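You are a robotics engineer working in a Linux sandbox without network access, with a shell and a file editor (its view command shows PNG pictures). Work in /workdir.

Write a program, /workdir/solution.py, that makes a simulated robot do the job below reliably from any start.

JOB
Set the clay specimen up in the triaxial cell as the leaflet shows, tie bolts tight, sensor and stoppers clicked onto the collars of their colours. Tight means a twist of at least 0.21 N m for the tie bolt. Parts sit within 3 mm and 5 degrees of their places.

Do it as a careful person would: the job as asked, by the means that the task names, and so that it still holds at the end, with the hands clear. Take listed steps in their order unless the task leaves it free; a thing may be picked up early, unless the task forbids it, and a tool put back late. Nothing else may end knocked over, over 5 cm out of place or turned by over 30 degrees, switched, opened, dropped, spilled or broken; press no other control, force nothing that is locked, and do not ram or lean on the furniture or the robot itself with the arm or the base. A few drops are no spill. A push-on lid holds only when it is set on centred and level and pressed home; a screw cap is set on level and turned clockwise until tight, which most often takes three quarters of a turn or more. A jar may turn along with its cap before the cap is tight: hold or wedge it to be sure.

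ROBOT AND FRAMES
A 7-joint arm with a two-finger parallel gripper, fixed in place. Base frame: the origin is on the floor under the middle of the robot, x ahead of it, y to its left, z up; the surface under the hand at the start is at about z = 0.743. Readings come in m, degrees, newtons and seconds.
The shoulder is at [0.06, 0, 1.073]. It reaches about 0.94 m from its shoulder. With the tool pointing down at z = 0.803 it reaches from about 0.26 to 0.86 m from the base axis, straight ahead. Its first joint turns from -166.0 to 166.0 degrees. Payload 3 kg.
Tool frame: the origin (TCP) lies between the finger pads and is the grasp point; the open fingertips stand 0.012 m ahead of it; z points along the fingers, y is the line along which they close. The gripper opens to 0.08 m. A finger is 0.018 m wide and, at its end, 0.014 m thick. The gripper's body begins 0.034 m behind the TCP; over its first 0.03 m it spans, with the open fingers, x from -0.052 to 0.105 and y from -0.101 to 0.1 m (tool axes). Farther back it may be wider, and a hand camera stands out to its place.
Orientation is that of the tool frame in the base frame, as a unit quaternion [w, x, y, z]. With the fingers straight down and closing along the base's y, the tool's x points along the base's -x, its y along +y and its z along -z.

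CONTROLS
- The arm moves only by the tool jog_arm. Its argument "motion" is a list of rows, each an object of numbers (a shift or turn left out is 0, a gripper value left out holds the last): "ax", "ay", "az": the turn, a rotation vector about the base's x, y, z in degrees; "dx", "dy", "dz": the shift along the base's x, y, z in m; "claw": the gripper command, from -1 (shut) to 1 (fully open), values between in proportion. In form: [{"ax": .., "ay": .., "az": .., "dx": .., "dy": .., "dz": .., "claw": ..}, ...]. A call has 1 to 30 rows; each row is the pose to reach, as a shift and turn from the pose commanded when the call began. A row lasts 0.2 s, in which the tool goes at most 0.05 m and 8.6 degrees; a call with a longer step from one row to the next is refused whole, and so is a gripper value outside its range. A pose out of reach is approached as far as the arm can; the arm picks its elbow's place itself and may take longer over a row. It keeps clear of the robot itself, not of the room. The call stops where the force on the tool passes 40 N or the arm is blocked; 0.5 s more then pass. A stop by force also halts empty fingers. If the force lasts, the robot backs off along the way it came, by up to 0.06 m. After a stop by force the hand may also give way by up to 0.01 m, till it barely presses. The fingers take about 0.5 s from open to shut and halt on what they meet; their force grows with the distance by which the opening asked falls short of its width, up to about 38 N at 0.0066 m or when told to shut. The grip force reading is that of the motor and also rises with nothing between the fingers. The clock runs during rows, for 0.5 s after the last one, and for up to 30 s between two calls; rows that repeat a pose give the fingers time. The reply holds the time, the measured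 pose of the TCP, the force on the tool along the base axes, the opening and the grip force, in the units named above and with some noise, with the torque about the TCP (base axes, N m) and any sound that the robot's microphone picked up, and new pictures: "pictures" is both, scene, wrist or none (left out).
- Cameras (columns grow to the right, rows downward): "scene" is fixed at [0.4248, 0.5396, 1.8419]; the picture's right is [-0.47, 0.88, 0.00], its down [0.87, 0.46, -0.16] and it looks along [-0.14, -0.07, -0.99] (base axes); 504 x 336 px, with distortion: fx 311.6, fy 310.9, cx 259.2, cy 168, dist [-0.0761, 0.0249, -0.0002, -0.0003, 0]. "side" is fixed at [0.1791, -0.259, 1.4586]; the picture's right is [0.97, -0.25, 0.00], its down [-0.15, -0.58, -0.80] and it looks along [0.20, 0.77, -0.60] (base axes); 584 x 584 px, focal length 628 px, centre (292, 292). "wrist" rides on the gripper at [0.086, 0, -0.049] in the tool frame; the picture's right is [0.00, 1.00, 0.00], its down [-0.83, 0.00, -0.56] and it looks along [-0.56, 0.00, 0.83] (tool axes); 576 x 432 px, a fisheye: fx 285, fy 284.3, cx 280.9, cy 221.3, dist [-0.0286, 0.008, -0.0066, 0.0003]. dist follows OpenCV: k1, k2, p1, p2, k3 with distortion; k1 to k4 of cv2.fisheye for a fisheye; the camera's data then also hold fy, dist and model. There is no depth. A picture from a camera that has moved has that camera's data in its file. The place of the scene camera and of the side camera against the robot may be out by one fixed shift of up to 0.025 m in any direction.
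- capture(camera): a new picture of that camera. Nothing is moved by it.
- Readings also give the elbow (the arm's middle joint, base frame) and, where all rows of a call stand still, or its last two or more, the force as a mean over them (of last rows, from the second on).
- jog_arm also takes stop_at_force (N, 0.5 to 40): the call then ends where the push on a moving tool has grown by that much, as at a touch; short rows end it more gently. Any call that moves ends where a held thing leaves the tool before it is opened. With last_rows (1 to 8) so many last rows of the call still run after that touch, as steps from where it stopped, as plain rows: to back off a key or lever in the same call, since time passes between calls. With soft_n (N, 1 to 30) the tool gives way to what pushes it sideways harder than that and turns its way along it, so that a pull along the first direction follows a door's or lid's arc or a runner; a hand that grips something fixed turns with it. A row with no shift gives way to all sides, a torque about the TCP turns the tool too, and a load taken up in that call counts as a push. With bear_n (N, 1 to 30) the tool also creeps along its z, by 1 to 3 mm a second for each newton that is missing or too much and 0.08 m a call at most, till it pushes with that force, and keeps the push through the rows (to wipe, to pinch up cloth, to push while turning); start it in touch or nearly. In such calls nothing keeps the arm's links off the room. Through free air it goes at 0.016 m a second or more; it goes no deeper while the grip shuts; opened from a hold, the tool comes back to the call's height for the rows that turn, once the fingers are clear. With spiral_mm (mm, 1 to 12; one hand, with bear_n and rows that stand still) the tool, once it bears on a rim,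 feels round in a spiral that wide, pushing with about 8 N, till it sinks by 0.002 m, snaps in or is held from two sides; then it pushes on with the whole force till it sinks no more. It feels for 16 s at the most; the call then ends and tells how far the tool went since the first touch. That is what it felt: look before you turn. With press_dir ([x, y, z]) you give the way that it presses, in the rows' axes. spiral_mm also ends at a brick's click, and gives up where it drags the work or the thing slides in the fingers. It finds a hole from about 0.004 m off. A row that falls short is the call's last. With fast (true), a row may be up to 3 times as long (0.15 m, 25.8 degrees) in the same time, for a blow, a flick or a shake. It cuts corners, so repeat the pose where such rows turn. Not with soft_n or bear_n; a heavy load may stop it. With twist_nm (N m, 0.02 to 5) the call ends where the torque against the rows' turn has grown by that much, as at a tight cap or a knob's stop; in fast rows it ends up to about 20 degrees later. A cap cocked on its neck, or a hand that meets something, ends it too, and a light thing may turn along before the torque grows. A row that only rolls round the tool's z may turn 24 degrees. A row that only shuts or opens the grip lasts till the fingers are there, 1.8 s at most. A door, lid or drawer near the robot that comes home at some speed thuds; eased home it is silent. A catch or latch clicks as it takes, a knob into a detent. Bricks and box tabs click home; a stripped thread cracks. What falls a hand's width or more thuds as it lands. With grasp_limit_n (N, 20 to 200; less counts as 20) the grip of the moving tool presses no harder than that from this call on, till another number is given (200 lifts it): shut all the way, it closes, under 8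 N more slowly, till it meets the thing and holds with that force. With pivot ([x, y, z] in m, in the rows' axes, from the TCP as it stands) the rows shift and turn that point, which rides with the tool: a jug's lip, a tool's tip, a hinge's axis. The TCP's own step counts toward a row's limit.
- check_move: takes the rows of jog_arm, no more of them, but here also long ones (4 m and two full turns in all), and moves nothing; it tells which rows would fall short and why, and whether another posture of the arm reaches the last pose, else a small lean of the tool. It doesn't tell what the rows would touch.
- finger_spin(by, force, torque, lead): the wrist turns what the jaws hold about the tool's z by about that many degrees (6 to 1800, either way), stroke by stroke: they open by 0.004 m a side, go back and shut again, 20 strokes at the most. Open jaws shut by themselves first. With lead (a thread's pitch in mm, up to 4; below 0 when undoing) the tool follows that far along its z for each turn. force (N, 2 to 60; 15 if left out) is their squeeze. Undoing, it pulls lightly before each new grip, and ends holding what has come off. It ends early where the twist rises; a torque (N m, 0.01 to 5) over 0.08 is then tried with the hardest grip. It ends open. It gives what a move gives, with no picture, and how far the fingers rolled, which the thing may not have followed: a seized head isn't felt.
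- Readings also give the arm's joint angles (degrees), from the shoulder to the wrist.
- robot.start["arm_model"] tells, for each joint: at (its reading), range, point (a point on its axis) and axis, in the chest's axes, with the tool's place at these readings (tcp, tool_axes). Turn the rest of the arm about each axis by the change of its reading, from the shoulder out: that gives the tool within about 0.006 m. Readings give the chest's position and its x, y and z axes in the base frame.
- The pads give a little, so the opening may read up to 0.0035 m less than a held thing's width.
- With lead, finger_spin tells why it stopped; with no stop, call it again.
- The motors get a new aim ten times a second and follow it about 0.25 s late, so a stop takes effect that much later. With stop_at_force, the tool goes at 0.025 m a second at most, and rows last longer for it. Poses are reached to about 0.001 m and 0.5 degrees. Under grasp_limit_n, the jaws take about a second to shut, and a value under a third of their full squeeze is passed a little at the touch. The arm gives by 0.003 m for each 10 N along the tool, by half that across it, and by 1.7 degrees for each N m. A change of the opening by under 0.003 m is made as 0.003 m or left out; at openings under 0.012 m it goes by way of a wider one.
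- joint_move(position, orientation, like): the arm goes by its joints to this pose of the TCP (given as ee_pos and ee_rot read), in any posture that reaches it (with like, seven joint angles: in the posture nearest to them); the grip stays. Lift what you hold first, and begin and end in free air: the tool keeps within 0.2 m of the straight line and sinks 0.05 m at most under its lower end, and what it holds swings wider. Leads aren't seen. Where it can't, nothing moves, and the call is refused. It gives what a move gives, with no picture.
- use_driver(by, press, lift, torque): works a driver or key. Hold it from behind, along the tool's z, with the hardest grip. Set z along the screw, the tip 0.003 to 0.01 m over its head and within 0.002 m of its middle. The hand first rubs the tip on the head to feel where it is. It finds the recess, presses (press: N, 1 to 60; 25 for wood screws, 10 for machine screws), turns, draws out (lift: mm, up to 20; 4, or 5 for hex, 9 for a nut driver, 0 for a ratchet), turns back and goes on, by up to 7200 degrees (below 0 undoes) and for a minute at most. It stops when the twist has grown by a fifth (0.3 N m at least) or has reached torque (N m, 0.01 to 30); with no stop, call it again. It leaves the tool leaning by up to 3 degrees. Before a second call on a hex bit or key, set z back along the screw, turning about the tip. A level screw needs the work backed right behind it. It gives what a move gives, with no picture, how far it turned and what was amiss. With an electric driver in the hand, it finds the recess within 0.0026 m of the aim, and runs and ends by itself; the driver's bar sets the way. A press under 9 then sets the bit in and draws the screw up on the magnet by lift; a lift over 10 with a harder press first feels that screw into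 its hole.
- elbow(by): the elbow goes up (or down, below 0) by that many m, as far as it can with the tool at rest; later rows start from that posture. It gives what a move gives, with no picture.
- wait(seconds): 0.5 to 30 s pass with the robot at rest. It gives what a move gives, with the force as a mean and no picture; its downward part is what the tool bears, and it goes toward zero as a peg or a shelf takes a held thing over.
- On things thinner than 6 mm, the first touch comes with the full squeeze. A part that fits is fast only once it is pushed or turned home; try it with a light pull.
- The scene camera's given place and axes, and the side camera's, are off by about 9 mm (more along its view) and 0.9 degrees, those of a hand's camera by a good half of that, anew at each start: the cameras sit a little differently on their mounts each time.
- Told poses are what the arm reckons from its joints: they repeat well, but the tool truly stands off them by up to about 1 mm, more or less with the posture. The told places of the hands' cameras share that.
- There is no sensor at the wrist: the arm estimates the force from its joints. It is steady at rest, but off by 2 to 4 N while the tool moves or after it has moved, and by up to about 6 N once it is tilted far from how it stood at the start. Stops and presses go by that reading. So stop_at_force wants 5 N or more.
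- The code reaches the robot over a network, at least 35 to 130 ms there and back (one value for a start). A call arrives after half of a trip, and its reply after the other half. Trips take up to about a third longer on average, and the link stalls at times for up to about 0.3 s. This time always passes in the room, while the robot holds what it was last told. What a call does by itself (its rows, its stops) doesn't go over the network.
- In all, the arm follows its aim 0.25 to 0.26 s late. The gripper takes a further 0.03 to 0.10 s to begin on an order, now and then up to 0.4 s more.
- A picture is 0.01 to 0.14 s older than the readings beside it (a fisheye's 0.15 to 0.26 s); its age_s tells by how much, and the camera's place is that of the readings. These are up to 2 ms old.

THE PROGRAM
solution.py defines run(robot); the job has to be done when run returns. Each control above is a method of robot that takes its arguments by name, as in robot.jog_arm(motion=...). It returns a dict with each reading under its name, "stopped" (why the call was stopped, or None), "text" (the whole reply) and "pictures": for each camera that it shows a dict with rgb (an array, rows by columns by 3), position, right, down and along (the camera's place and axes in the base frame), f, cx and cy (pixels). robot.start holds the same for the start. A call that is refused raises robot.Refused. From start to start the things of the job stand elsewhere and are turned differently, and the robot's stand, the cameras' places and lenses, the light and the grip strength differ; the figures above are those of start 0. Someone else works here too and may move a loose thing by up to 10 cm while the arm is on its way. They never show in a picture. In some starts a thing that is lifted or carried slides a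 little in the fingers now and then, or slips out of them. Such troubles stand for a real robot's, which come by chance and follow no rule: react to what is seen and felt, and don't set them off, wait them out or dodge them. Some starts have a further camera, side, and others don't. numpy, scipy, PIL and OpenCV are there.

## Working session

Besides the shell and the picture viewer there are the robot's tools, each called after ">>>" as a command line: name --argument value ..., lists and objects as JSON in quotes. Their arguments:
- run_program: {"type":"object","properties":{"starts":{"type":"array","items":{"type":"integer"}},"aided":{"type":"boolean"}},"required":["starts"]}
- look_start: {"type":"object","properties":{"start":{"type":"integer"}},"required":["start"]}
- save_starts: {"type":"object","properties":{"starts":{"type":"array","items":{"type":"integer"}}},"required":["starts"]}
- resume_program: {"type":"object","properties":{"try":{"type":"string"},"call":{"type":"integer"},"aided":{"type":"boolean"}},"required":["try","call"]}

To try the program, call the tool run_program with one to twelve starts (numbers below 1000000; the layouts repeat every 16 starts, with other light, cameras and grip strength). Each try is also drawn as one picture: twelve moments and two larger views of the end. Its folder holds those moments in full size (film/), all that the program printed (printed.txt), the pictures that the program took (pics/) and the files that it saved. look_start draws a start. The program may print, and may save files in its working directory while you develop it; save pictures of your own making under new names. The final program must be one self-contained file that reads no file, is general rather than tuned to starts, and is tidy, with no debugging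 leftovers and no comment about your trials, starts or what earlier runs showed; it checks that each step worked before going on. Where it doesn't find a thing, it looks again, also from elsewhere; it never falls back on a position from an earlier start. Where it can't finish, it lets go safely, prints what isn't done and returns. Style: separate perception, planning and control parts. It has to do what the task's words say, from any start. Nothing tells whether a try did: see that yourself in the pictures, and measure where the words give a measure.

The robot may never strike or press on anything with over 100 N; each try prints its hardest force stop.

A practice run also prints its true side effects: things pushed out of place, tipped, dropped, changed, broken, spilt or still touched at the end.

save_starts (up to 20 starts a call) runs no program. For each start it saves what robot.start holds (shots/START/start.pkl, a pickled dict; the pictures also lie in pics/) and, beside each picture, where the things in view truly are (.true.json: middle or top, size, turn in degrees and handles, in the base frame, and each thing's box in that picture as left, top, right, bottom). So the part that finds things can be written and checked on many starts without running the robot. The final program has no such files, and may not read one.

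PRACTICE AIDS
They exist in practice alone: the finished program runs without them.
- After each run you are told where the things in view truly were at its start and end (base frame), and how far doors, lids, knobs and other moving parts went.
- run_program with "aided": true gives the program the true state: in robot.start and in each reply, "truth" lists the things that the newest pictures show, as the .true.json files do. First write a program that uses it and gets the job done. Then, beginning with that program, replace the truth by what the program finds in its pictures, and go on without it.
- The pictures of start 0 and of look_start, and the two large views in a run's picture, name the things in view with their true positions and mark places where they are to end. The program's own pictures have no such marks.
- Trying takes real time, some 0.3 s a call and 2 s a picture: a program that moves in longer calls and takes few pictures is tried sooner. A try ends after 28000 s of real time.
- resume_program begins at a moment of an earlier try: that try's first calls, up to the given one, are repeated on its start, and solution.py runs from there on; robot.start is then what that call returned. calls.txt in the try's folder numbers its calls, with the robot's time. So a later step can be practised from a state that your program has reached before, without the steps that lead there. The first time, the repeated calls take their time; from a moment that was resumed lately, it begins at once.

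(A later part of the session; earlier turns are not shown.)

View /workdir/tmp/a.png

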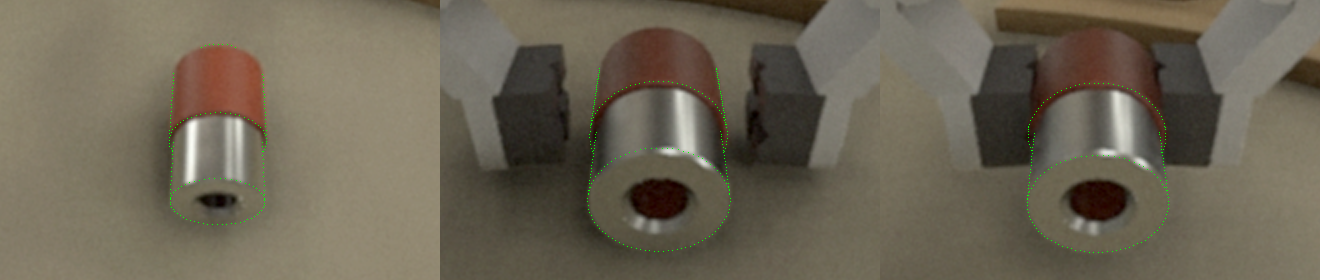

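```bash
cd /workdir && ls && wc -l src/* && cat ed.py mk.sh && cat src/a_base.py src/b_solids.py
```

```text
calls.py
ctl.py
dv.py
ed.py
exp1.py
exp2.py
exp3.py
exp4.py
geo.py
inh.py
mk.sh
old
ov.py
pics
pics.py
r.sh
rec.py
rep.py
replay.py
runs
shots
slides.py
solution.py
src
start0
stats.py
tmp
trk.py
  121 src/a_base.py
  206 src/b_solids.py
   74 src/c_parts.py
   62 src/c_things.py
  176 src/d_view.py
  203 src/e_fit.py
  364 src/f_scene.py
  436 src/g_plan.py
   90 src/h_arm.py
  387 src/i_job.py
 2119 total
import glob
def sub(f,old,new,n=1):
    f=glob.glob(f'/workdir/src/{f}*.py')[0]; s=open(f).read()
    assert s.count(old)>=1 and (n==0 or s.count(old)==n),(f,old,s.count(old))
    open(f,'w').write(s.replace(old,new))
def block(f,start,end,new):
    f=glob.glob(f'/workdir/src/{f}*.py')[0]; s=open(f).read()
    assert s.count(start)==1,(start,s.count(start))
    a=s.index(start); b=len(s) if end is None else s.index(end,a+1)
    open(f,'w').write(s[:a]+new+s[b:])
#!/bin/bash
# usage: mk.sh extra files...
cd /workdir; cat src/*.py "$@" > solution.py; python3 -c "import ast;ast.parse(open('solution.py').read())"
"""Sets a clay specimen up in a triaxial cell, in the order that the leaflet shows.

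Sections: geometry, the parts' shapes, perception, planning, control, the job.
Lengths are in metres and angles in degrees; a pose is a 4 x 4 matrix in the base frame.
"""
import collections
import contextlib
import copy
import functools
import heapq
import itertools
from dataclasses import dataclass, field

import cv2
import numpy as np
from scipy import ndimage
from scipy.spatial.transform import Rotation

MM = 0.001
UP = np.array([0.0, 0.0, 1.0])


class Failure(Exception):
    """A step could not be done."""


# ======================================================================================
# Geometry
# ======================================================================================

def pose(position=(0, 0, 0), rotation=np.eye(3)):
    T = np.eye(4)
    T[:3, :3] = rotation
    T[:3, 3] = position
    return T


def turn(x=0.0, y=0.0, z=0.0):
    """The rotation matrix of a rotation vector."""
    return cv2.Rodrigues(np.radians([float(x), float(y), float(z)]))[0]


def turn_vector(R):
    return Rotation.from_matrix(R).as_rotvec(degrees=True)


def inverse(T):
    return pose(-T[:3, :3].T @ T[:3, 3], T[:3, :3].T)


def apply(T, points):
    return np.asarray(points, float) @ T[:3, :3].T + T[:3, 3]


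def shifted(T, shift):
    return pose(T[:3, 3] + shift, T[:3, :3])


def raised(T, by):
    return shifted(T, by * UP)


def turned_about(T, point, R):
    return pose(point - R @ point, R) @ T


def at_height(T, z):
    return raised(T, z - T[2, 3])


def unit(v):
    return v / (np.linalg.norm(v, axis=-1, keepdims=True) + 1e-12)


def heading(v):
    return float(np.degrees(np.arctan2(v[1], v[0])))


def direction(angle):
    return turn(z=angle)[:, 0]


def wrap(angle, period=360.0):
    return (angle + period / 2) % period - period / 2


def angle_between(a, b):
    return float(np.degrees(np.arctan2(np.linalg.norm(np.cross(a, b)), np.dot(a, b))))


def aligning(a, b):
    """The smallest rotation that takes direction a to direction b."""
    return turn(*(unit(np.cross(a, b)) * angle_between(a, b)))


def tilt(T):
    return angle_between(T[:3, 2], UP)


def is_lying(T):
    return 45 < tilt(T) < 135


def distance(A, B):
    return float(np.linalg.norm(A[:3, 3] - B[:3, 3]))


def flat_distance(A, B):
    return float(np.linalg.norm(A[:2, 3] - B[:2, 3]))


def between(A, B, share):
    w = turn_vector(B[:3, :3] @ A[:3, :3].T)
    return pose(A[:3, 3] + share * (B[:3, 3] - A[:3, 3]), turn(*(share * w)) @ A[:3, :3])


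def hand_rotation(yaw, pitch=0.0):
    """Fingers down and the camera looking toward yaw; pitch swings the fingers that way."""
    return turn(z=yaw) @ turn(y=180.0 - pitch)


# ======================================================================================
# Shapes
# ======================================================================================

class Drum:
    """An upright cylinder or tube in a part's own frame, given in millimetres."""

    def __init__(self, radius, bottom, top, at=(0, 0), bore=0.0, colour=None, edges="bts", weight=1):
        self.radius, self.bottom, self.top, self.bore = radius * MM, bottom * MM, top * MM, bore * MM
        self.at = np.array(at, float) * MM
        self.colour = colour
        self.edges = edges  # which edges show: b(ottom), t(op), s(ides), i(nner top)
        self.weight = weight  # how many times its rings count in a fit

    def ring(self, radius, z, spacing):
        a = np.linspace(0, 2 * np.pi, max(8, int(2 * np.pi * radius / spacing)), endpoint=False)
        c, s = np.cos(a), np.sin(a)
        return np.c_[self.at[0] + radius * c, self.at[1] + radius * s, z + 0 * a], np.c_[-s, c, 0 * a]

    def outline(self, eye, spacing):
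        """Runs of edge points with their tangents, as seen from the eye."""
        rings = {"b": (self.radius, self.bottom), "t": (self.radius, self.top), "i": (self.bore, self.top)}
        runs = [self.ring(*rings[edge], spacing / self.weight) for edge in self.edges if edge in rings]
        toward = eye[:2] - self.at
        if "s" in self.edges and np.linalg.norm(toward) > 1.05 * self.radius:
            half = np.arccos(self.radius / np.linalg.norm(toward))
            for a in np.arctan2(toward[1], toward[0]) + np.array([-half, half]):
                foot = self.at + self.radius * np.array([np.cos(a), np.sin(a)])
                runs.append(line_run(np.r_[foot, self.bottom], np.r_[foot, self.top], spacing))
        return runs

    def hides(self, points, eye, grow):
        ray, offset = eye - points, points[:, :2] - self.at
        a = (ray[:, :2] ** 2).sum(1) + 1e-14
        b = (ray[:, :2] * offset).sum(1)
        square = b * b - a * ((offset ** 2).sum(1) - (self.radius + grow) ** 2)
        root = np.sqrt(np.maximum(square, 0))
        ends = (np.array([[self.bottom - grow], [self.top + grow]]) - points[:, 2]) / (ray[:, 2] + 1e-12)
        enter = np.maximum(np.maximum((-b - root) / a, ends.min(0)), 0)
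        leave = np.minimum(np.minimum((-b + root) / a, ends.max(0)), 1)
        return (square > 0) & (enter < leave)

    def gap_to(self, points):
        r = np.linalg.norm(points[:, :2] - self.at, axis=1)
        across = np.maximum(r - self.radius, self.bore - r if self.bore else -1)
        along = np.maximum(points[:, 2] - self.top, self.bottom - points[:, 2])
        return outside_distance(np.c_[across, along])

    def skin(self, spacing):
        """Points on the surface."""
        count = max(1, int(np.ceil((self.top - self.bottom) / spacing)))
        rings = [(self.radius, z) for z in np.linspace(self.bottom, self.top, count + 1)]
        rings += itertools.product(np.arange(self.radius - spacing, self.bore, -spacing), (self.bottom, self.top))
        return np.vstack([self.ring(r, z, spacing)[0] for r, z in rings])

    def core(self):
        """Points well inside, which show the solid's colour from any side."""
        r = (self.radius + self.bore) / 2
        heights = self.bottom + np.array([0.3, 0.7]) * (self.top - self.bottom)
        return np.vstack([self.ring(r, z, 1.0)[0] for z in heights])


class Sphere(Drum):
    """A polished ball that rests on its frame's origin."""

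    def __init__(self, radius):
        super().__init__(radius, 0, 2 * radius, colour="glint")

    def core(self):
        """Points near the top, where the lamps are mirrored."""
        return self.ring(0.25 * self.radius, 1.45 * self.radius, 1.0)[0]

    def outline(self, eye, spacing):
        points, tangents = self.ring(self.radius, 0.0, spacing)
        R = aligning(UP, eye - self.radius * UP)
        return [(points @ R.T + self.radius * UP, tangents @ R.T)]

    def hides(self, points, eye, grow):
        ray, offset = unit(eye - points), self.radius * UP - points
        nearest = np.maximum((ray * offset).sum(1), 0)[:, None] * ray
        return np.linalg.norm(offset - nearest, axis=1) < 0.98 * self.radius + grow


class Block:
    """A box in a part's own frame, given in millimetres."""

    def __init__(self, low, high, colour=None, edges="t"):
        self.low, self.high = np.array(low, float) * MM, np.array(high, float) * MM
        self.colour = colour
        self.edges = edges  # which edges show: b(ottom), t(op)

    def outline(self, eye, spacing):
        (x0, y0, z0), (x1, y1, z1) = self.low, self.high
        runs = []
        for edge in self.edges:
            z = z1 if edge == "t" else z0
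            corners = np.array([[x0, y0, z], [x1, y0, z], [x1, y1, z], [x0, y1, z]])
            runs += [line_run(corners[i - 1], corners[i], spacing) for i in range(4)]
        return runs

    def hides(self, points, eye, grow):
        ends = (np.array([[self.low - grow], [self.high + grow]]) - points) / (eye - points + 1e-12)
        return np.maximum(ends.min(0).max(1), 0) < np.minimum(ends.max(0).min(1), 1)

    def gap_to(self, points):
        return outside_distance(np.maximum(points - self.high, self.low - points))

    def skin(self, spacing):
        counts = np.ceil((self.high - self.low) / spacing).astype(int) + 1
        points = grid(*map(np.linspace, self.low, self.high, counts))
        return points[self.gap_to(points) > -1e-9]

    def core(self):
        return self.low + grid([0.1, 0.3, 0.7, 0.9], [0.25, 0.75], [0.9]) * (self.high - self.low)


class Easel(Block):
    """A box whose front leans back, so that its top edge stands at y = back."""

    def __init__(self, low, high, back):
        super().__init__(low, high)
        self.back = back * MM
        self.front = unit(np.array([0, self.low[2] - self.high[2], self.back - self.low[1]]))

    def outline(self, eye, spacing):
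        (x0, y0, z0), (x1, _, z1) = self.low, self.high
        corners = np.array([[x0, y0, z0], [x1, y0, z0], [x1, self.back, z1], [x0, self.back, z1]])
        return [line_run(corners[i - 1], corners[i], spacing) for i in range(4)]

    def hides(self, points, eye, grow):
        before, eye_before = (points - self.low) @ self.front, (eye - self.low) @ self.front
        through = points + (before / (before - eye_before + 1e-12))[:, None] * (eye - points)
        return (before * np.sign(eye_before) < -MM) & (super().gap_to(through) < grow)

    def gap_to(self, points):
        return np.maximum(super().gap_to(points), (points - self.low) @ self.front)


class Lines:
    """Straight edges without a body: each path is a list of corners in millimetres."""

    colour = None

    def __init__(self, *paths):
        self.paths = [np.array(path, float) * MM for path in paths]

    def outline(self, eye, spacing):
        return [line_run(a, b, spacing) for path in self.paths for a, b in zip(path, path[1:])]

    def hides(self, points, eye, grow):
        return np.zeros(len(points), bool)


def grid(*axes):
    return np.stack(np.meshgrid(*axes, indexing="ij"), -1).reshape(-1, len(axes))


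def line_run(start, end, spacing):
    count = max(1, int(np.linalg.norm(end - start) / spacing))
    shares = (np.arange(count)[:, None] + 0.5) / count
    return start + shares * (end - start), np.tile(unit(end - start), (count, 1))


def outside_distance(excess):
    return np.linalg.norm(np.maximum(excess, 0), axis=1) + np.minimum(excess.max(1), 0)


class Shape:
    """A rigid thing made of drums and blocks."""

    def __init__(self, *solids, fused=(), clear=False):
        self.solids = solids + tuple(fused)
        self.fused = fused  # solids cast in one piece, with no edges between their tops
        self.clear = clear  # its own far edges show through it

    def outline(self, eye, spacing):
        """The edge points that the eye sees, and their tangents."""
        runs = [run for solid in self.solids for run in solid.outline(eye, spacing)]
        points, tangents = (np.vstack(column) for column in zip(*runs))
        seen = self.clear | ~self.hides(points, eye, -0.1 * MM)
        for solid in self.fused:
            seen &= (solid.gap_to(points - 0.2 * MM * UP) > -0.1 * MM) | (solid.gap_to(points) > 0.1 * MM)
        return points[seen], tangents[seen]

    def hides(self, points, eye, grow):
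        return np.any([solid.hides(points, eye, grow) for solid in self.solids], axis=0)

    def gap_to(self, points):
        return np.min([solid.gap_to(points) for solid in self.solids], axis=0)

    def skin(self, spacing):
        return np.vstack([solid.skin(spacing) for solid in self.solids])

    def points(self):
        return self.skin(10 * MM)

    def middle(self):
        return (self.points.min(0) + self.points.max(0)) / 2

    def radius(self):
        return np.linalg.norm(self.points - self.middle, axis=1).max()
```

```bash
cd /workdir && cat src/c_parts.py src/c_things.py src/d_view.py
```

```text
# The cell base's frame: origin on the bench under the pedestal, y away from the collars.
LUG_ANGLES = (90, 210, 330)
LUGS = [62 * direction(angle)[:2] for angle in LUG_ANGLES]
COLLARS = [(-50, -101.9), (0, -101.9), (50, -101.9)]

BASE = Shape(
    Block((-79, -124, 0), (79, 81.7, 11)),
    Drum(44.2, 30.3, 33.3, edges="bt"),
    Drum(19, 33.3, 44, edges="t"),
    Block((-69.3, -117.4, 11), (69.3, -86.2, 29), colour="brass"),
    *[Drum(13, 29, 30.3, at, edges="t") for at in COLLARS],
    *[Drum(4.2, 30.3, 46, at, edges="") for at in COLLARS],
    fused=[Drum(54.8, 11, 30, bore=45, colour="blue", edges="ts")]
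    + [Drum(12.3, 11, 30, at, edges="ts") for at in LUGS])
DISC = Shape(Drum(18.8, 0.2, 6))
SPECIMEN = Shape(Drum(18.9, 0.2, 75.8, colour="clay"))
PLATEN = Shape(Drum(18.7, 0.2, 15.8, colour="brass"))
WALL = Shape(Drum(50, 0, 130, bore=44.8, edges="btsi"), clear=True)
HEAD = Shape(
    Drum(16.8, 15.5, 41.8, bore=8.3, edges="ts"),
    fused=[Drum(54.8, 4, 15.2, bore=20, colour="blue")]
    + [Drum(12.3, 4, 15.2, at, bore=6, colour="blue") for at in LUGS])
BOLT = Shape(
    Drum(3.8, 1, 21, edges="bts", weight=8),
    Drum(3.7, 21, 152.6, edges="s"),
    Drum(8.5, 152.6, 160.4, edges="b"),
    Drum(13.8, 160.4, 175, colour="black", edges="bs"),
    Drum(13.3, 175, 175.9, edges="t"))
PISTON = Shape(Drum(6, 0, 75.5, edges="bs"), Drum(11.9, 75.5, 89, bore=4.8, edges="btsi"))
BALL = Shape(Sphere(7.9))


def plug(length, colour):
    """A stopper or the sensor: a steel socket, mouth down, under a coloured cap."""
    return Shape(Drum(9.9, 0.2, 15.7, edges="bs"), Drum(10.9, 15.7, length - 2, colour=colour, edges="bs"),
                 Drum(9.1, length - 2, length - 0.2, edges="t"))


# The holder's frame: origin on the bench under its board, y toward the bolts.
HOLDER_DISCS = [(-85.5, -28.5, 22), (-10.5, -28.5, 22)]
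HOLDER_BOLTS = [(-60.5, 34.5, 10), (-0.5, 34.5, 10), (59.5, 34.5, 10)]
HOLDER_BALL = (60, -28.5, 24.5)
HOLDER_PLACES = {DISC: HOLDER_DISCS, BOLT: HOLDER_BOLTS, BALL: [HOLDER_BALL]}
HOLDER = Shape(
    Block((-135, -60, 0), (135, 60, 10)),
    Block((-121, 14, 10), (83.5, 54, 45.3)),
    Drum(5.7, 44, 45.5, (-106, 34), edges="t"),
    Drum(8.5, 10, 27, HOLDER_BALL[:2], edges="s"),
    *[Drum(10, 10, 21.5, place[:2], edges="") for place in HOLDER_DISCS])

# The leaflet's frame: origin on the bench under the middle of its lower edge, y toward its back.
LEAFLET = Shape(Easel((-210, 0, 5), (210, 193, 264), back=149))


def fingers(gap):
    """The two fingers in the tool frame."""
    half = gap / MM / 2
    steps = [((-9, 0, -7), (9, 15, 12)), ((-10, 6, -18), (10, 23, -7)), ((-10.5, 7, -34), (10.5, 27, -18))]
    return [Block((x0, y, z0), (x1, y + y1 - y0, z1))
            for (x0, y0, z0), (x1, y1, z1) in steps for y in (half + y0, -half - y1)]


PALM = [Block((-22, -102, -60), (22, 102, -34)), Block((-30, -104, -108), (30, 104, -60))]
WRIST = [
    Block((-52, -30, -110), (-22, 30, -45.5)),
    Block((22, -22, -110), (97, 22, -43)),
    Block((97, -22, -105), (116, 22, -58)),
    Block((-28, -100, -155), (28, 100, -108)),
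    Drum(48, -290, -100)]
OPEN_PADS = Shape(Lines(*[np.array(path) * (1, side, 1) + (0, 0.3, 0) for side in (1, -1) for path in (
    [(8.8, 41, 10.2), (8.8, 49.2, 10.2), (8.8, 49.5, -4.85)],
    [(8.8, 41, -4.85), (8.8, 48.5, -4.85), (-8.8, 48.5, -4.85), (-8.8, 41, -4.85)])]))


@dataclass(eq=False)
class Thing:
    """Something on the bench. Its pose is None while it is not known."""

    name: str
    shape: Shape
    pose: np.ndarray = field(default=None, init=False)
    last_seen: np.ndarray = field(default=None, init=False)  # its pose before it was lost
    carrier: object = field(default=None, init=False)  # the thing that it sits in, if not the bench
    sure = 0.4  # the least match score at which it counts as seen


@dataclass(eq=False)
class Part(Thing):
    """A part of the cell, and how it is handled. Sizes in millimetres, along its own axis."""

    length: float
    width: float  # between the fingers
    hold: float  # where the fingers take it
    seat: tuple  # its place in the cell base's frame
    rise: float = 12  # how far over its seat it is free
    lip: float = 5  # a touch higher over its seat than this means that it has landed on an edge
    depth: float = 3  # how far ahead of the TCP the held point lies
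    rim: float = 0  # how far from the axis it is held
    squeeze: float = 200  # N
    turns: tuple = tuple(range(0, 360, 15))  # the turns about the axis at which it fits
    reversible: bool = False
    rolls: bool = False  # it may lie on its side
    sure: float = 0.4
    seated: bool = field(default=False, init=False)


THREAD = 7.4 * MM  # how far a tie bolt is screwed in from its seat
THREAD_PITCH = 1.25  # mm


def cell_parts():
    """The parts by their kind, in the leaflet's order."""
    def disc(name, height):
        return Part(name, DISC, 6.3, 38, 3.2, (0, 0, height), depth=9.6, reversible=True)

    def push_fit(name, length, colour, hold):
        return Part(name, plug(length, colour), length, 22, hold, None, rise=22, rolls=True, sure=0.35)

    return {
        "stack": [
            disc("lower porous disc", 44),
            Part("clay specimen", SPECIMEN, 76, 38, 60, (0, 0, 50.3), squeeze=20, reversible=True, rolls=True),
            disc("upper porous disc", 126.3),
            Part("top platen", PLATEN, 16, 38, 9, (0, 0, 132.6), depth=6, reversible=True)],
        "wall": [Part("cell wall", WALL, 130, 5, 118, (0, 0, 30), rise=132, lip=2.2, rim=47.4, reversible=True,
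                      rolls=True, sure=0.2)],
        "head": [Part("cell head", HEAD, 42, 34, 31, (0, 0, 156), lip=2.6, turns=(0, 120, 240))],
        "bolts": [Part(f"tie bolt {number}", BOLT, 176, 28, 168.5, (*lug, 26), rise=154, lip=2.3, depth=6, rolls=True,
                       sure=0.5) for number, lug in enumerate(LUGS, 1)],
        "piston": [Part("loading piston", PISTON, 89, 24, 82, (0, 0, 148.6), rise=57, lip=47.2, rolls=True, sure=0.35)],
        "ball": [Part("steel ball", BALL, 16, 16, 8, (0, 0, 236), depth=8, sure=0.33)],
        "plugs": [push_fit("blue stopper", 38, "blue", 27), push_fit("pressure sensor", 52, "black", 34),
                  push_fit("red stopper", 38, "red", 27)],
    }


# ======================================================================================
# Perception
# ======================================================================================

FAINT_EDGE = 0.04  # a relative change of colour per pixel that the grain can make too
OPPONENTS = np.array([[0.58, 0.58, 0.58], [1.2, -1.2, 0], [0.7, 0.7, -1.4]], np.float32).T  # hue counts more


def sample(image, pixels):
    """Bilinear samples of an image at any array of pixels; zero outside of it."""
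    flat = np.asarray(pixels, np.float32).reshape(-1, 2)
    width = 1024
    padded = np.vstack([flat, np.zeros((width - len(flat) % width, 2), np.float32)])
    values = cv2.remap(image, padded.reshape(-1, width, 2), None, cv2.INTER_LINEAR)
    return values.reshape((-1,) + image.shape[2:])[:len(flat)].reshape(pixels.shape[:-1] + image.shape[2:])


def ramp(value, low, high):
    return np.clip((value - low) / (high - low), 0, 1)


def edge_directions(rgb):
    """For each pixel the doubled angle of its edge as a vector, near zero where no edge is."""
    image = np.log(cv2.GaussianBlur(rgb, (0, 0), 0.6) + 20) @ OPPONENTS
    gx, gy = (cv2.Sobel(image, cv2.CV_32F, *order, scale=1 / 8) for order in ((1, 0), (0, 1)))
    xx, yy, xy = (cv2.GaussianBlur(g.sum(2), (0, 0), 1.0) for g in (gx * gx, gy * gy, gx * gy))
    return np.dstack([xx - yy, 2 * xy]) / (xx + yy + 2 * np.median(xx + yy))[..., None]


def colour_maps(rgb, valid):
    """For each colour of the parts, how much each pixel looks like it (0 to 1)."""
    usual = np.median(rgb[valid > 0], axis=0)
    r, g, b = np.moveaxis(np.log(rgb + 4) - 0.5 * np.log(usual / usual.mean()), 2, 0)
    light = rgb.mean(2) / usual.mean()
    maps = {
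        "blue": ramp(b - r, 0.25, 0.6) * ramp(b - g, 0.05, 0.2),
        "red": ramp(r - g, 0.45, 0.65) * ramp(g - b, 0.6, 0.4),
        "clay": ramp(r - g, 0.1, 0.22) * ramp(r - g, 0.65, 0.52) * ramp(g - b, -0.06, 0.04) * ramp(light, 1.05, 0.85),
        "brass": np.maximum(ramp(g - b, 0.25, 0.42) * ramp(r - g, -0.05, 0.1), ramp(light, 1.4, 1.7)),
        "black": ramp(light, 0.85, 0.65) * ramp(np.abs(r - b + 0.04), 0.35, 0.2),
        "glint": ramp(cv2.dilate(cv2.morphologyEx(light, cv2.MORPH_TOPHAT, np.ones((7, 7))), None), 0.25, 0.5),
    }
    return {name: (value * valid).astype(np.float32) for name, value in maps.items()}


def is_hidden(points, eye, things):
    """Which points have one of the things, given as (shape, pose), between them and the eye."""
    hidden = np.zeros(len(points), bool)
    rays = unit(points - eye)
    for shape, T in things:
        near = np.linalg.norm(np.cross(rays, apply(T, shape.middle) - eye), axis=1) < shape.radius + MM
        if near.any():
            back = inverse(T)
            hidden[near] |= shape.hides(apply(back, points[near]), apply(back, eye), MM)
    return hidden


class View:
    """A picture with its camera. `cover` lists what hides a share of it, as (shape, pose)."""

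    def __init__(self, picture):
        axes = np.array([picture["right"], picture["down"], picture["along"]], float).T
        self.told = pose(picture["position"], Rotation.from_matrix(axes).as_matrix())
        self.pose = self.told
        self.focal = np.array([picture["f"], picture.get("fy", picture["f"])])
        self.centre = np.array([picture["cx"], picture["cy"]])
        self.lens = np.array(picture.get("dist", np.zeros(5)), float)
        self.fisheye = picture.get("model") == "fisheye"
        self.tool, self.cover = None, []
        rgb = np.asarray(picture["rgb"], np.float32)
        self.rgb = cv2.GaussianBlur(rgb, (0, 0), 0.7)
        self.valid = self.lit_area(rgb)
        self.edges = edge_directions(self.rgb) * self.valid[..., None]
        self.colours = colour_maps(self.rgb, self.valid)

    def lit_area(self, rgb):
        """1 where the lens draws the room, 0 in the black corners and at the border."""
        labels, _ = ndimage.label(cv2.blur(rgb.max(2), (5, 5)) < 12)
        corners = labels[[0, 0, -1, -1], [0, -1, 0, -1]]
        lit = ~np.isin(labels, corners[corners > 0])
        return ndimage.binary_erosion(lit, iterations=8).astype(np.float32)

    @property
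    def eye(self):
        return self.pose[:3, 3]

    def carried_to(self, tool, hidden_by):
        """The view as if the tool had stood elsewhere, with all that hides things moved along."""
        view, move = copy.copy(self), tool @ inverse(self.tool)
        view.tool, view.pose = tool, move @ self.pose
        view.cover = [(shape, move @ T) for shape, T in self.cover + hidden_by]
        return view

    def pixels(self, local):
        """Pixels of points given in the camera's axes."""
        x, y, z, k = local[..., 0], local[..., 1], local[..., 2], self.lens
        r = np.hypot(x, y) + 1e-9
        if self.fisheye:
            angle = np.minimum(np.arctan2(r, z), 1.5)
            t = angle * angle
            scale = angle * (1 + t * (k[0] + t * (k[1] + t * (k[2] + t * k[3])))) / r
        else:
            z = np.maximum(z, 0.4 * r)
            t = (r / z) ** 2
            scale = (1 + t * (k[0] + t * (k[1] + t * k[4]))) / z
        return local[..., :2] * scale[..., None] * self.focal + self.centre

    def project(self, points):
        return self.pixels(apply(inverse(self.pose), points))

    def shows(self, points, hidden_by=()):
        """Which points lie in the picture with nothing in front of them."""
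        inside = sample(self.valid, self.project(points)) > 0.99
        return inside & ~is_hidden(points, self.eye, list(self.cover) + list(hidden_by))

    def pixel_size(self, point):
        return float(np.linalg.norm(point - self.eye) / self.focal[0])

    def normals(self, points, tangents):
        """The pixels of edge points, and the directions across the edge there."""
        pixels = self.project(points)
        along = unit(self.project(points + 1e-4 * tangents) - pixels)
        return pixels, np.stack([along[..., 1], -along[..., 0]], -1)

    def nearest_edges(self, pixels, normals, reach):
        """How far along each normal the likeliest edge lies, and its weight from 0 to 1."""
        steps = np.arange(-np.ceil(2 * reach) - 1.5, np.ceil(2 * reach) + 1.6, 0.5)
        along = np.stack([-normals[:, 1], normals[:, 0]], -1)
        across = pixels[:, None] + steps[:, None] * normals[:, None]
        profile = np.mean([sample(self.rgb, across + t * along[:, None]) for t in (-1.5, 0, 1.5)], axis=0)
        slope = np.linalg.norm((profile[:, 2:] - profile[:, :-2]) @ OPPONENTS, axis=2)
        slope /= profile.mean((1, 2))[:, None] + 20
        before, here, after = slope[:, :-2], slope[:, 1:-1], slope[:, 2:]
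        merit = ((here >= before) & (here > after)) * np.sqrt(here) * here ** 2 / (here ** 2 + FAINT_EDGE ** 2)
        merit *= np.exp(-0.5 * (steps[2:-2] / reach) ** 2)
        best = np.arange(len(pixels)), merit.argmax(1)
        curve = np.minimum(before[best] - 2 * here[best] + after[best], -1e-9)
        offsets = steps[2:-2][best[1]] + np.clip(0.25 * (before[best] - after[best]) / curve, -0.5, 0.5)
        return offsets, (merit[best] > 0) * here[best] ** 2 / (here[best] ** 2 + FAINT_EDGE ** 2)


class EdgeMatch:
    """A shape's outline in one view, tied to the edges found near it."""

    def __init__(self, view, shape, T, reach, hidden_by=()):
        spacing = 2.5 * view.pixel_size(T[:3, 3])
        points, tangents = shape.outline(apply(inverse(T), view.eye), spacing)
        seen = view.shows(apply(T, points), hidden_by) | (shape is OPEN_PADS)
        self.view, self.points, self.share = view, points[seen], seen.mean()
        pixels, self.normals = view.normals(apply(T, self.points), tangents[seen] @ T[:3, :3].T)
        self.offsets, self.weights = view.nearest_edges(pixels, self.normals, reach)
        self.found = pixels + self.offsets[:, None] * self.normals

    def errors(self, T):
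        return ((self.view.project(apply(T, self.points)) - self.found) * self.normals).sum(1)


def robust_solve(errors, values, weights, slack, scale):
    """Gauss-Newton steps on pixel errors, outliers set aside; slack bounds each value loosely."""
    base = errors(values)
    J = np.array([errors(values + 0.02 * e) - base for e in np.eye(len(values))]).T / 0.02
    prior = np.diag(1 / np.square(slack))
    step = np.zeros(len(values))
    for _ in range(4):
        w = weights / (1 + ((base + J @ step) / scale) ** 2) ** 2
        step = -np.linalg.solve(J.T @ (J * w[:, None]) + prior, J.T @ (w * base) + prior @ values)
    return values + step


def nudged(T, values, about=None):
    """T shifted by values[:3] (mm) and turned by values[3:] about a point (its origin)."""
    about = T[:3, 3] if about is None else about
    R = turn(*values[3:6])
    return pose(about + values[:3] * MM - R @ about, R) @ T
```

```bash
cd /workdir && cat src/e_fit.py
```

```text
FIXED = 1e-4
ON_BENCH = (20, 20, FIXED, FIXED, FIXED, 10)  # slack of a fit: shifts in mm, then turns
LEANING = (5, 5, FIXED, 2, 2, FIXED)
ANY_WAY = (5, 5, 5, 3, 3, 10)


def fit(shape, T, views, slack=ON_BENCH, reaches=(3, 2, 1.5, 1, 1), hidden_by=(), axes=None):
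    """The pose near T at which the outline lies on the pictures' edges.

    The slack is given along the axes of the pose `axes`, and the shape turns about its origin.
    """
    axes = pose(T[:3, 3]) if axes is None else axes
    local = inverse(axes) @ T
    values = np.zeros(6)
    for reach in reaches:
        matches = [EdgeMatch(view, shape, axes @ nudged(local, values), reach, hidden_by) for view in views]

        def errors(trial):
            moved = axes @ nudged(local, trial)
            return np.concatenate([match.errors(moved) for match in matches])

        weights = np.concatenate([match.weights for match in matches])
        values = robust_solve(errors, values, weights, slack, reach)
    return axes @ nudged(local, values)


def colour_scores(shape, T, shifts, view):
    """How well the shape's colours show, for each shift of it."""
    scores = [sample(view.colours[solid.colour], view.project(apply(T, solid.core()) + shifts[:, None])).mean(1)
              for solid in shape.solids if solid.colour]
    return np.mean(scores, axis=0) if scores else np.ones(len(shifts))


def edge_support(shape, T, shifts, view, hidden_by, spacing):
    """How long a stretch of the outline has edges under it, for each shift, and how long a stretch is in view."""
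    points, tangents = shape.outline(apply(inverse(T), view.eye), spacing)
    points, tangents = apply(T, points), tangents @ T[:3, :3].T
    seen = view.shows(points, hidden_by)
    if seen.mean() < 0.25 and seen.sum() * spacing < 80 * view.pixel_size(T[:3, 3]):
        return np.zeros(len(shifts)), 0.0
    points, tangents = points[seen], tangents[seen]
    nx, ny = view.normals(points, tangents)[1].T
    weights = 1 - (unit(points - view.eye) * tangents).sum(1) ** 2  # foreshortened edges count less
    found = sample(view.edges, view.project(points + shifts[:, None]))
    return found[..., 0] @ (weights * (nx * nx - ny * ny)) + found[..., 1] @ (weights * 2 * nx * ny), weights.sum()


def match_scores(shape, T, shifts, views, hidden_by=(), spacing=4.0):
    """How well the pictures bear out the shape at T (0 to 1), for each shift of it."""
    edge, colour, total = np.zeros(len(shifts)), np.zeros(len(shifts)), 1e-9
    for view in views:
        found, shown = edge_support(shape, T, shifts, view, hidden_by, spacing * view.pixel_size(T[:3, 3]))
        if shown:
            edge, colour, total = edge + found, colour + shown * colour_scores(shape, T, shifts, view), total + shown
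    return edge / total * (0.3 + 0.7 * ramp(colour / total, 0.05, 0.5))


def match_score(shape, T, views, hidden_by=()):
    return float(match_scores(shape, T, np.zeros((1, 3)), views, hidden_by, spacing=2.5)[0])


def steps_about_zero(reach, step):
    return np.arange(-round(reach / step), round(reach / step) + 1) * step


def square_of_shifts(reach, step):
    return grid(steps_about_zero(reach, step), steps_about_zero(reach, step), [0.0])


def best_match(shape, poses, shifts, views, hidden_by=()):
    """The best of the poses under all the shifts, as (score, pose)."""
    results = []
    for T in poses:
        scores = match_scores(shape, T, shifts, views, hidden_by)
        results.append((float(scores.max()), shifted(T, shifts[scores.argmax()])))
    return max(results, key=lambda result: result[0])


def find_base(view, bench):
    """The cell base in one picture: a blue ring round a steel middle, as (score, pose)."""
    places = grid(np.arange(-1.0, 1.0, 0.006), np.arange(-1.0, 1.0, 0.006), [bench + 30 * MM])
    places = places[(np.linalg.norm(places[:, :2], axis=1) < 1.0) & view.shows(places)]
    spokes = np.array([direction(angle) for angle in range(0, 360, 30)])
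    ring, middle = (sample(view.colours["blue"], view.project(places[:, None] + radius * spokes)).mean(1)
                    for radius in (50 * MM, 30 * MM))
    merit, results = ring - middle, []
    for _ in range(3):
        centre = places[merit.argmax()]
        merit[np.linalg.norm(places - centre, axis=1) < 0.05] = -1
        poses = [pose(centre - 30 * MM * UP, turn(z=yaw)) for yaw in range(0, 360, 3)]
        _, T = best_match(BASE, poses, square_of_shifts(0.009, 0.003), [view])
        T = fit(BASE, T, [view], slack=(20, 20, 5, FIXED, FIXED, 10))
        results.append((match_score(BASE, T, [view]), T))
    return max(results, key=lambda result: result[0])


def calibrate(views, base, correction, mount, afresh):
    """How the hand's camera truly sits, and the base's pose, from views of the base and the open fingers."""
    values = np.r_[np.zeros(6), correction[:3, 3] / MM, turn_vector(correction[:3, :3])]
    slack = (30, 30, 30, FIXED, FIXED, 10, 8, 8, 15, 1, 1, 1)

    def adopt(trial):
        change = pose(trial[6:9] * MM, turn(*trial[9:]))
        for view in views:
            view.pose = view.told @ change
        return change, nudged(base, trial)

    def solve(on_base, on_pads, scale):
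        def errors(trial):
            moved = adopt(trial)[1]
            return np.concatenate([match.errors(moved) for match in on_base]
                                  + [match.errors(match.view.told @ inverse(mount)) for match in on_pads])

        weights = np.concatenate([match.weights for match in on_base] + [0.3 * match.weights for match in on_pads])
        return robust_solve(errors, values, weights, slack, scale)

    if afresh:  # the camera may be too far out for the views to agree, so each is first matched by itself
        scores, poses = zip(*(find_moved(BASE, base, [view], 0.03, 4) for view in views))
        ties = [EdgeMatch(view, BASE, T, 2) for view, score, T in zip(views, scores, poses)
                if score > max(scores) - 0.25]
        for scale in (30, 10, 3):
            values = solve(ties, [], scale)
    for reach in (10, 8, 6) * afresh + (4, 3, 2, 1.5, 1, 1):
        T = adopt(values)[1]
        values = solve([EdgeMatch(view, BASE, T, min(reach, 3)) for view in views],
                       [EdgeMatch(view, OPEN_PADS, view.told @ inverse(mount), reach) for view in views], reach)
    return adopt(values)


def best_views(views, point, count):
    """The views that show the point from nearest by."""
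    showing = [view for view in views if view.shows(point[None])[0]]
    return sorted(showing, key=lambda view: view.pixel_size(point))[:count]


def share_shown(shape, T, view, hidden_by):
    points, _ = shape.outline(apply(inverse(T), view.eye), 3 * MM)
    return view.shows(apply(T, points), hidden_by).mean()


def candidates(shape, rests, places, views, hidden_by=(), count=4, slack=ON_BENCH):
    """The likeliest poses of a shape that rests at one of the places, as (score, pose), best first.

    A rest is a pose over a place, with the shape's coloured body above that place.
    """
    coloured = [solid for solid in shape.solids if solid.colour]
    if coloured:
        cores = [apply(rest, coloured[0].core()) for rest in rests]
        probes = np.unique(np.round([core.mean(0) + 0.7 * (core[0] - core.mean(0)) for core in cores], 2), axis=0)
        shown = [sample(view.colours[coloured[0].colour], view.project(places[:, None] + probes[:8])).mean(1)
                 for view in views]
        places = places[np.sort(shown, axis=0)[-min(2, len(views))] > 0.4]
    tiles = np.unique(np.floor(places[:, :2] / 0.06), axis=0, return_inverse=True)[1].ravel()
    rough = []
    for tile in np.unique(tiles):
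        here = places[tiles == tile]
        centre = here.mean(0)
        near = best_views(views, centre + 0.03 * UP, 4)
        rough.append(best_match(shape, [shifted(rest, centre) for rest in rests], here - centre, near, hidden_by))
    results, tried = [], []
    for _, T in sorted(rough, key=lambda result: -result[0]):
        place = T[:3, 3] - next(rest for rest in rests if np.allclose(rest[:3, :3], T[:3, :3]))[:3, 3]
        if len(results) < count and all(np.linalg.norm(place - other) > 0.02 for other in tried):
            tried.append(place)
            near = best_views(views, place + 0.03 * UP, 6) or views
            _, T = best_match(shape, [shifted(rest, place) for rest in rests], square_of_shifts(0.006, 0.0015),
                              near, hidden_by)
            T = fit(shape, T, near, slack, hidden_by=hidden_by)
            evidence = sum(share_shown(shape, T, view, hidden_by) for view in near)
            results.append((match_score(shape, T, near, hidden_by) * min(evidence / 2, 1.0), T))
    return sorted(results, key=lambda result: -result[0])


def find_moved(shape, before, views, reach=0.12, angle=40):
    """A large thing that has been shifted and turned by up to so much, as (score, pose)."""
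    poses = [before @ pose(rotation=turn(z=yaw)) for yaw in steps_about_zero(angle, 2)]
    _, T = best_match(shape, poses, square_of_shifts(reach, 0.003), best_views(views, before[:3, 3], 2) or views)
    T = fit(shape, T, views, reaches=(5, 3, 2, 1.5, 1))
    return match_score(shape, T, views), T


def find_leaflet(views, base):
    """The leaflet on its stand behind the base, as (score, pose)."""
    poses = [base @ pose((0, 0.15, 0), turn(z=yaw)) for yaw in np.arange(-12, 13, 1.5)]
    _, T = best_match(LEAFLET, poses, square_of_shifts(0.25, 0.005), best_views(views, poses[0][:3, 3], 3))
    T = fit(LEAFLET, T, views, reaches=(5, 3, 2, 1.5, 1))
    return match_score(LEAFLET, T, views), T


def find_holder(places, views, hidden_by):
    """The parts holder, from the bolts that stand in it, as (score, pose)."""
    results = [(0.0, None)]
    for _, bolt in candidates(BOLT, [pose(10 * MM * UP)], places, views, hidden_by, slack=LEANING):
        foot = bolt[:3, 3]
        poses = [pose(foot, turn(z=yaw)) @ pose(-MM * np.array(place))
                 for yaw in range(0, 360, 2) for place in HOLDER_BOLTS]
        near = best_views(views, foot, 3) or views
        _, T = best_match(HOLDER, poses, square_of_shifts(0.002, 0.002), near, hidden_by)
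        T = fit(HOLDER, T, views, hidden_by=hidden_by)
        results.append((match_score(HOLDER, T, near, hidden_by), T))
    return max(results, key=lambda result: result[0])
```

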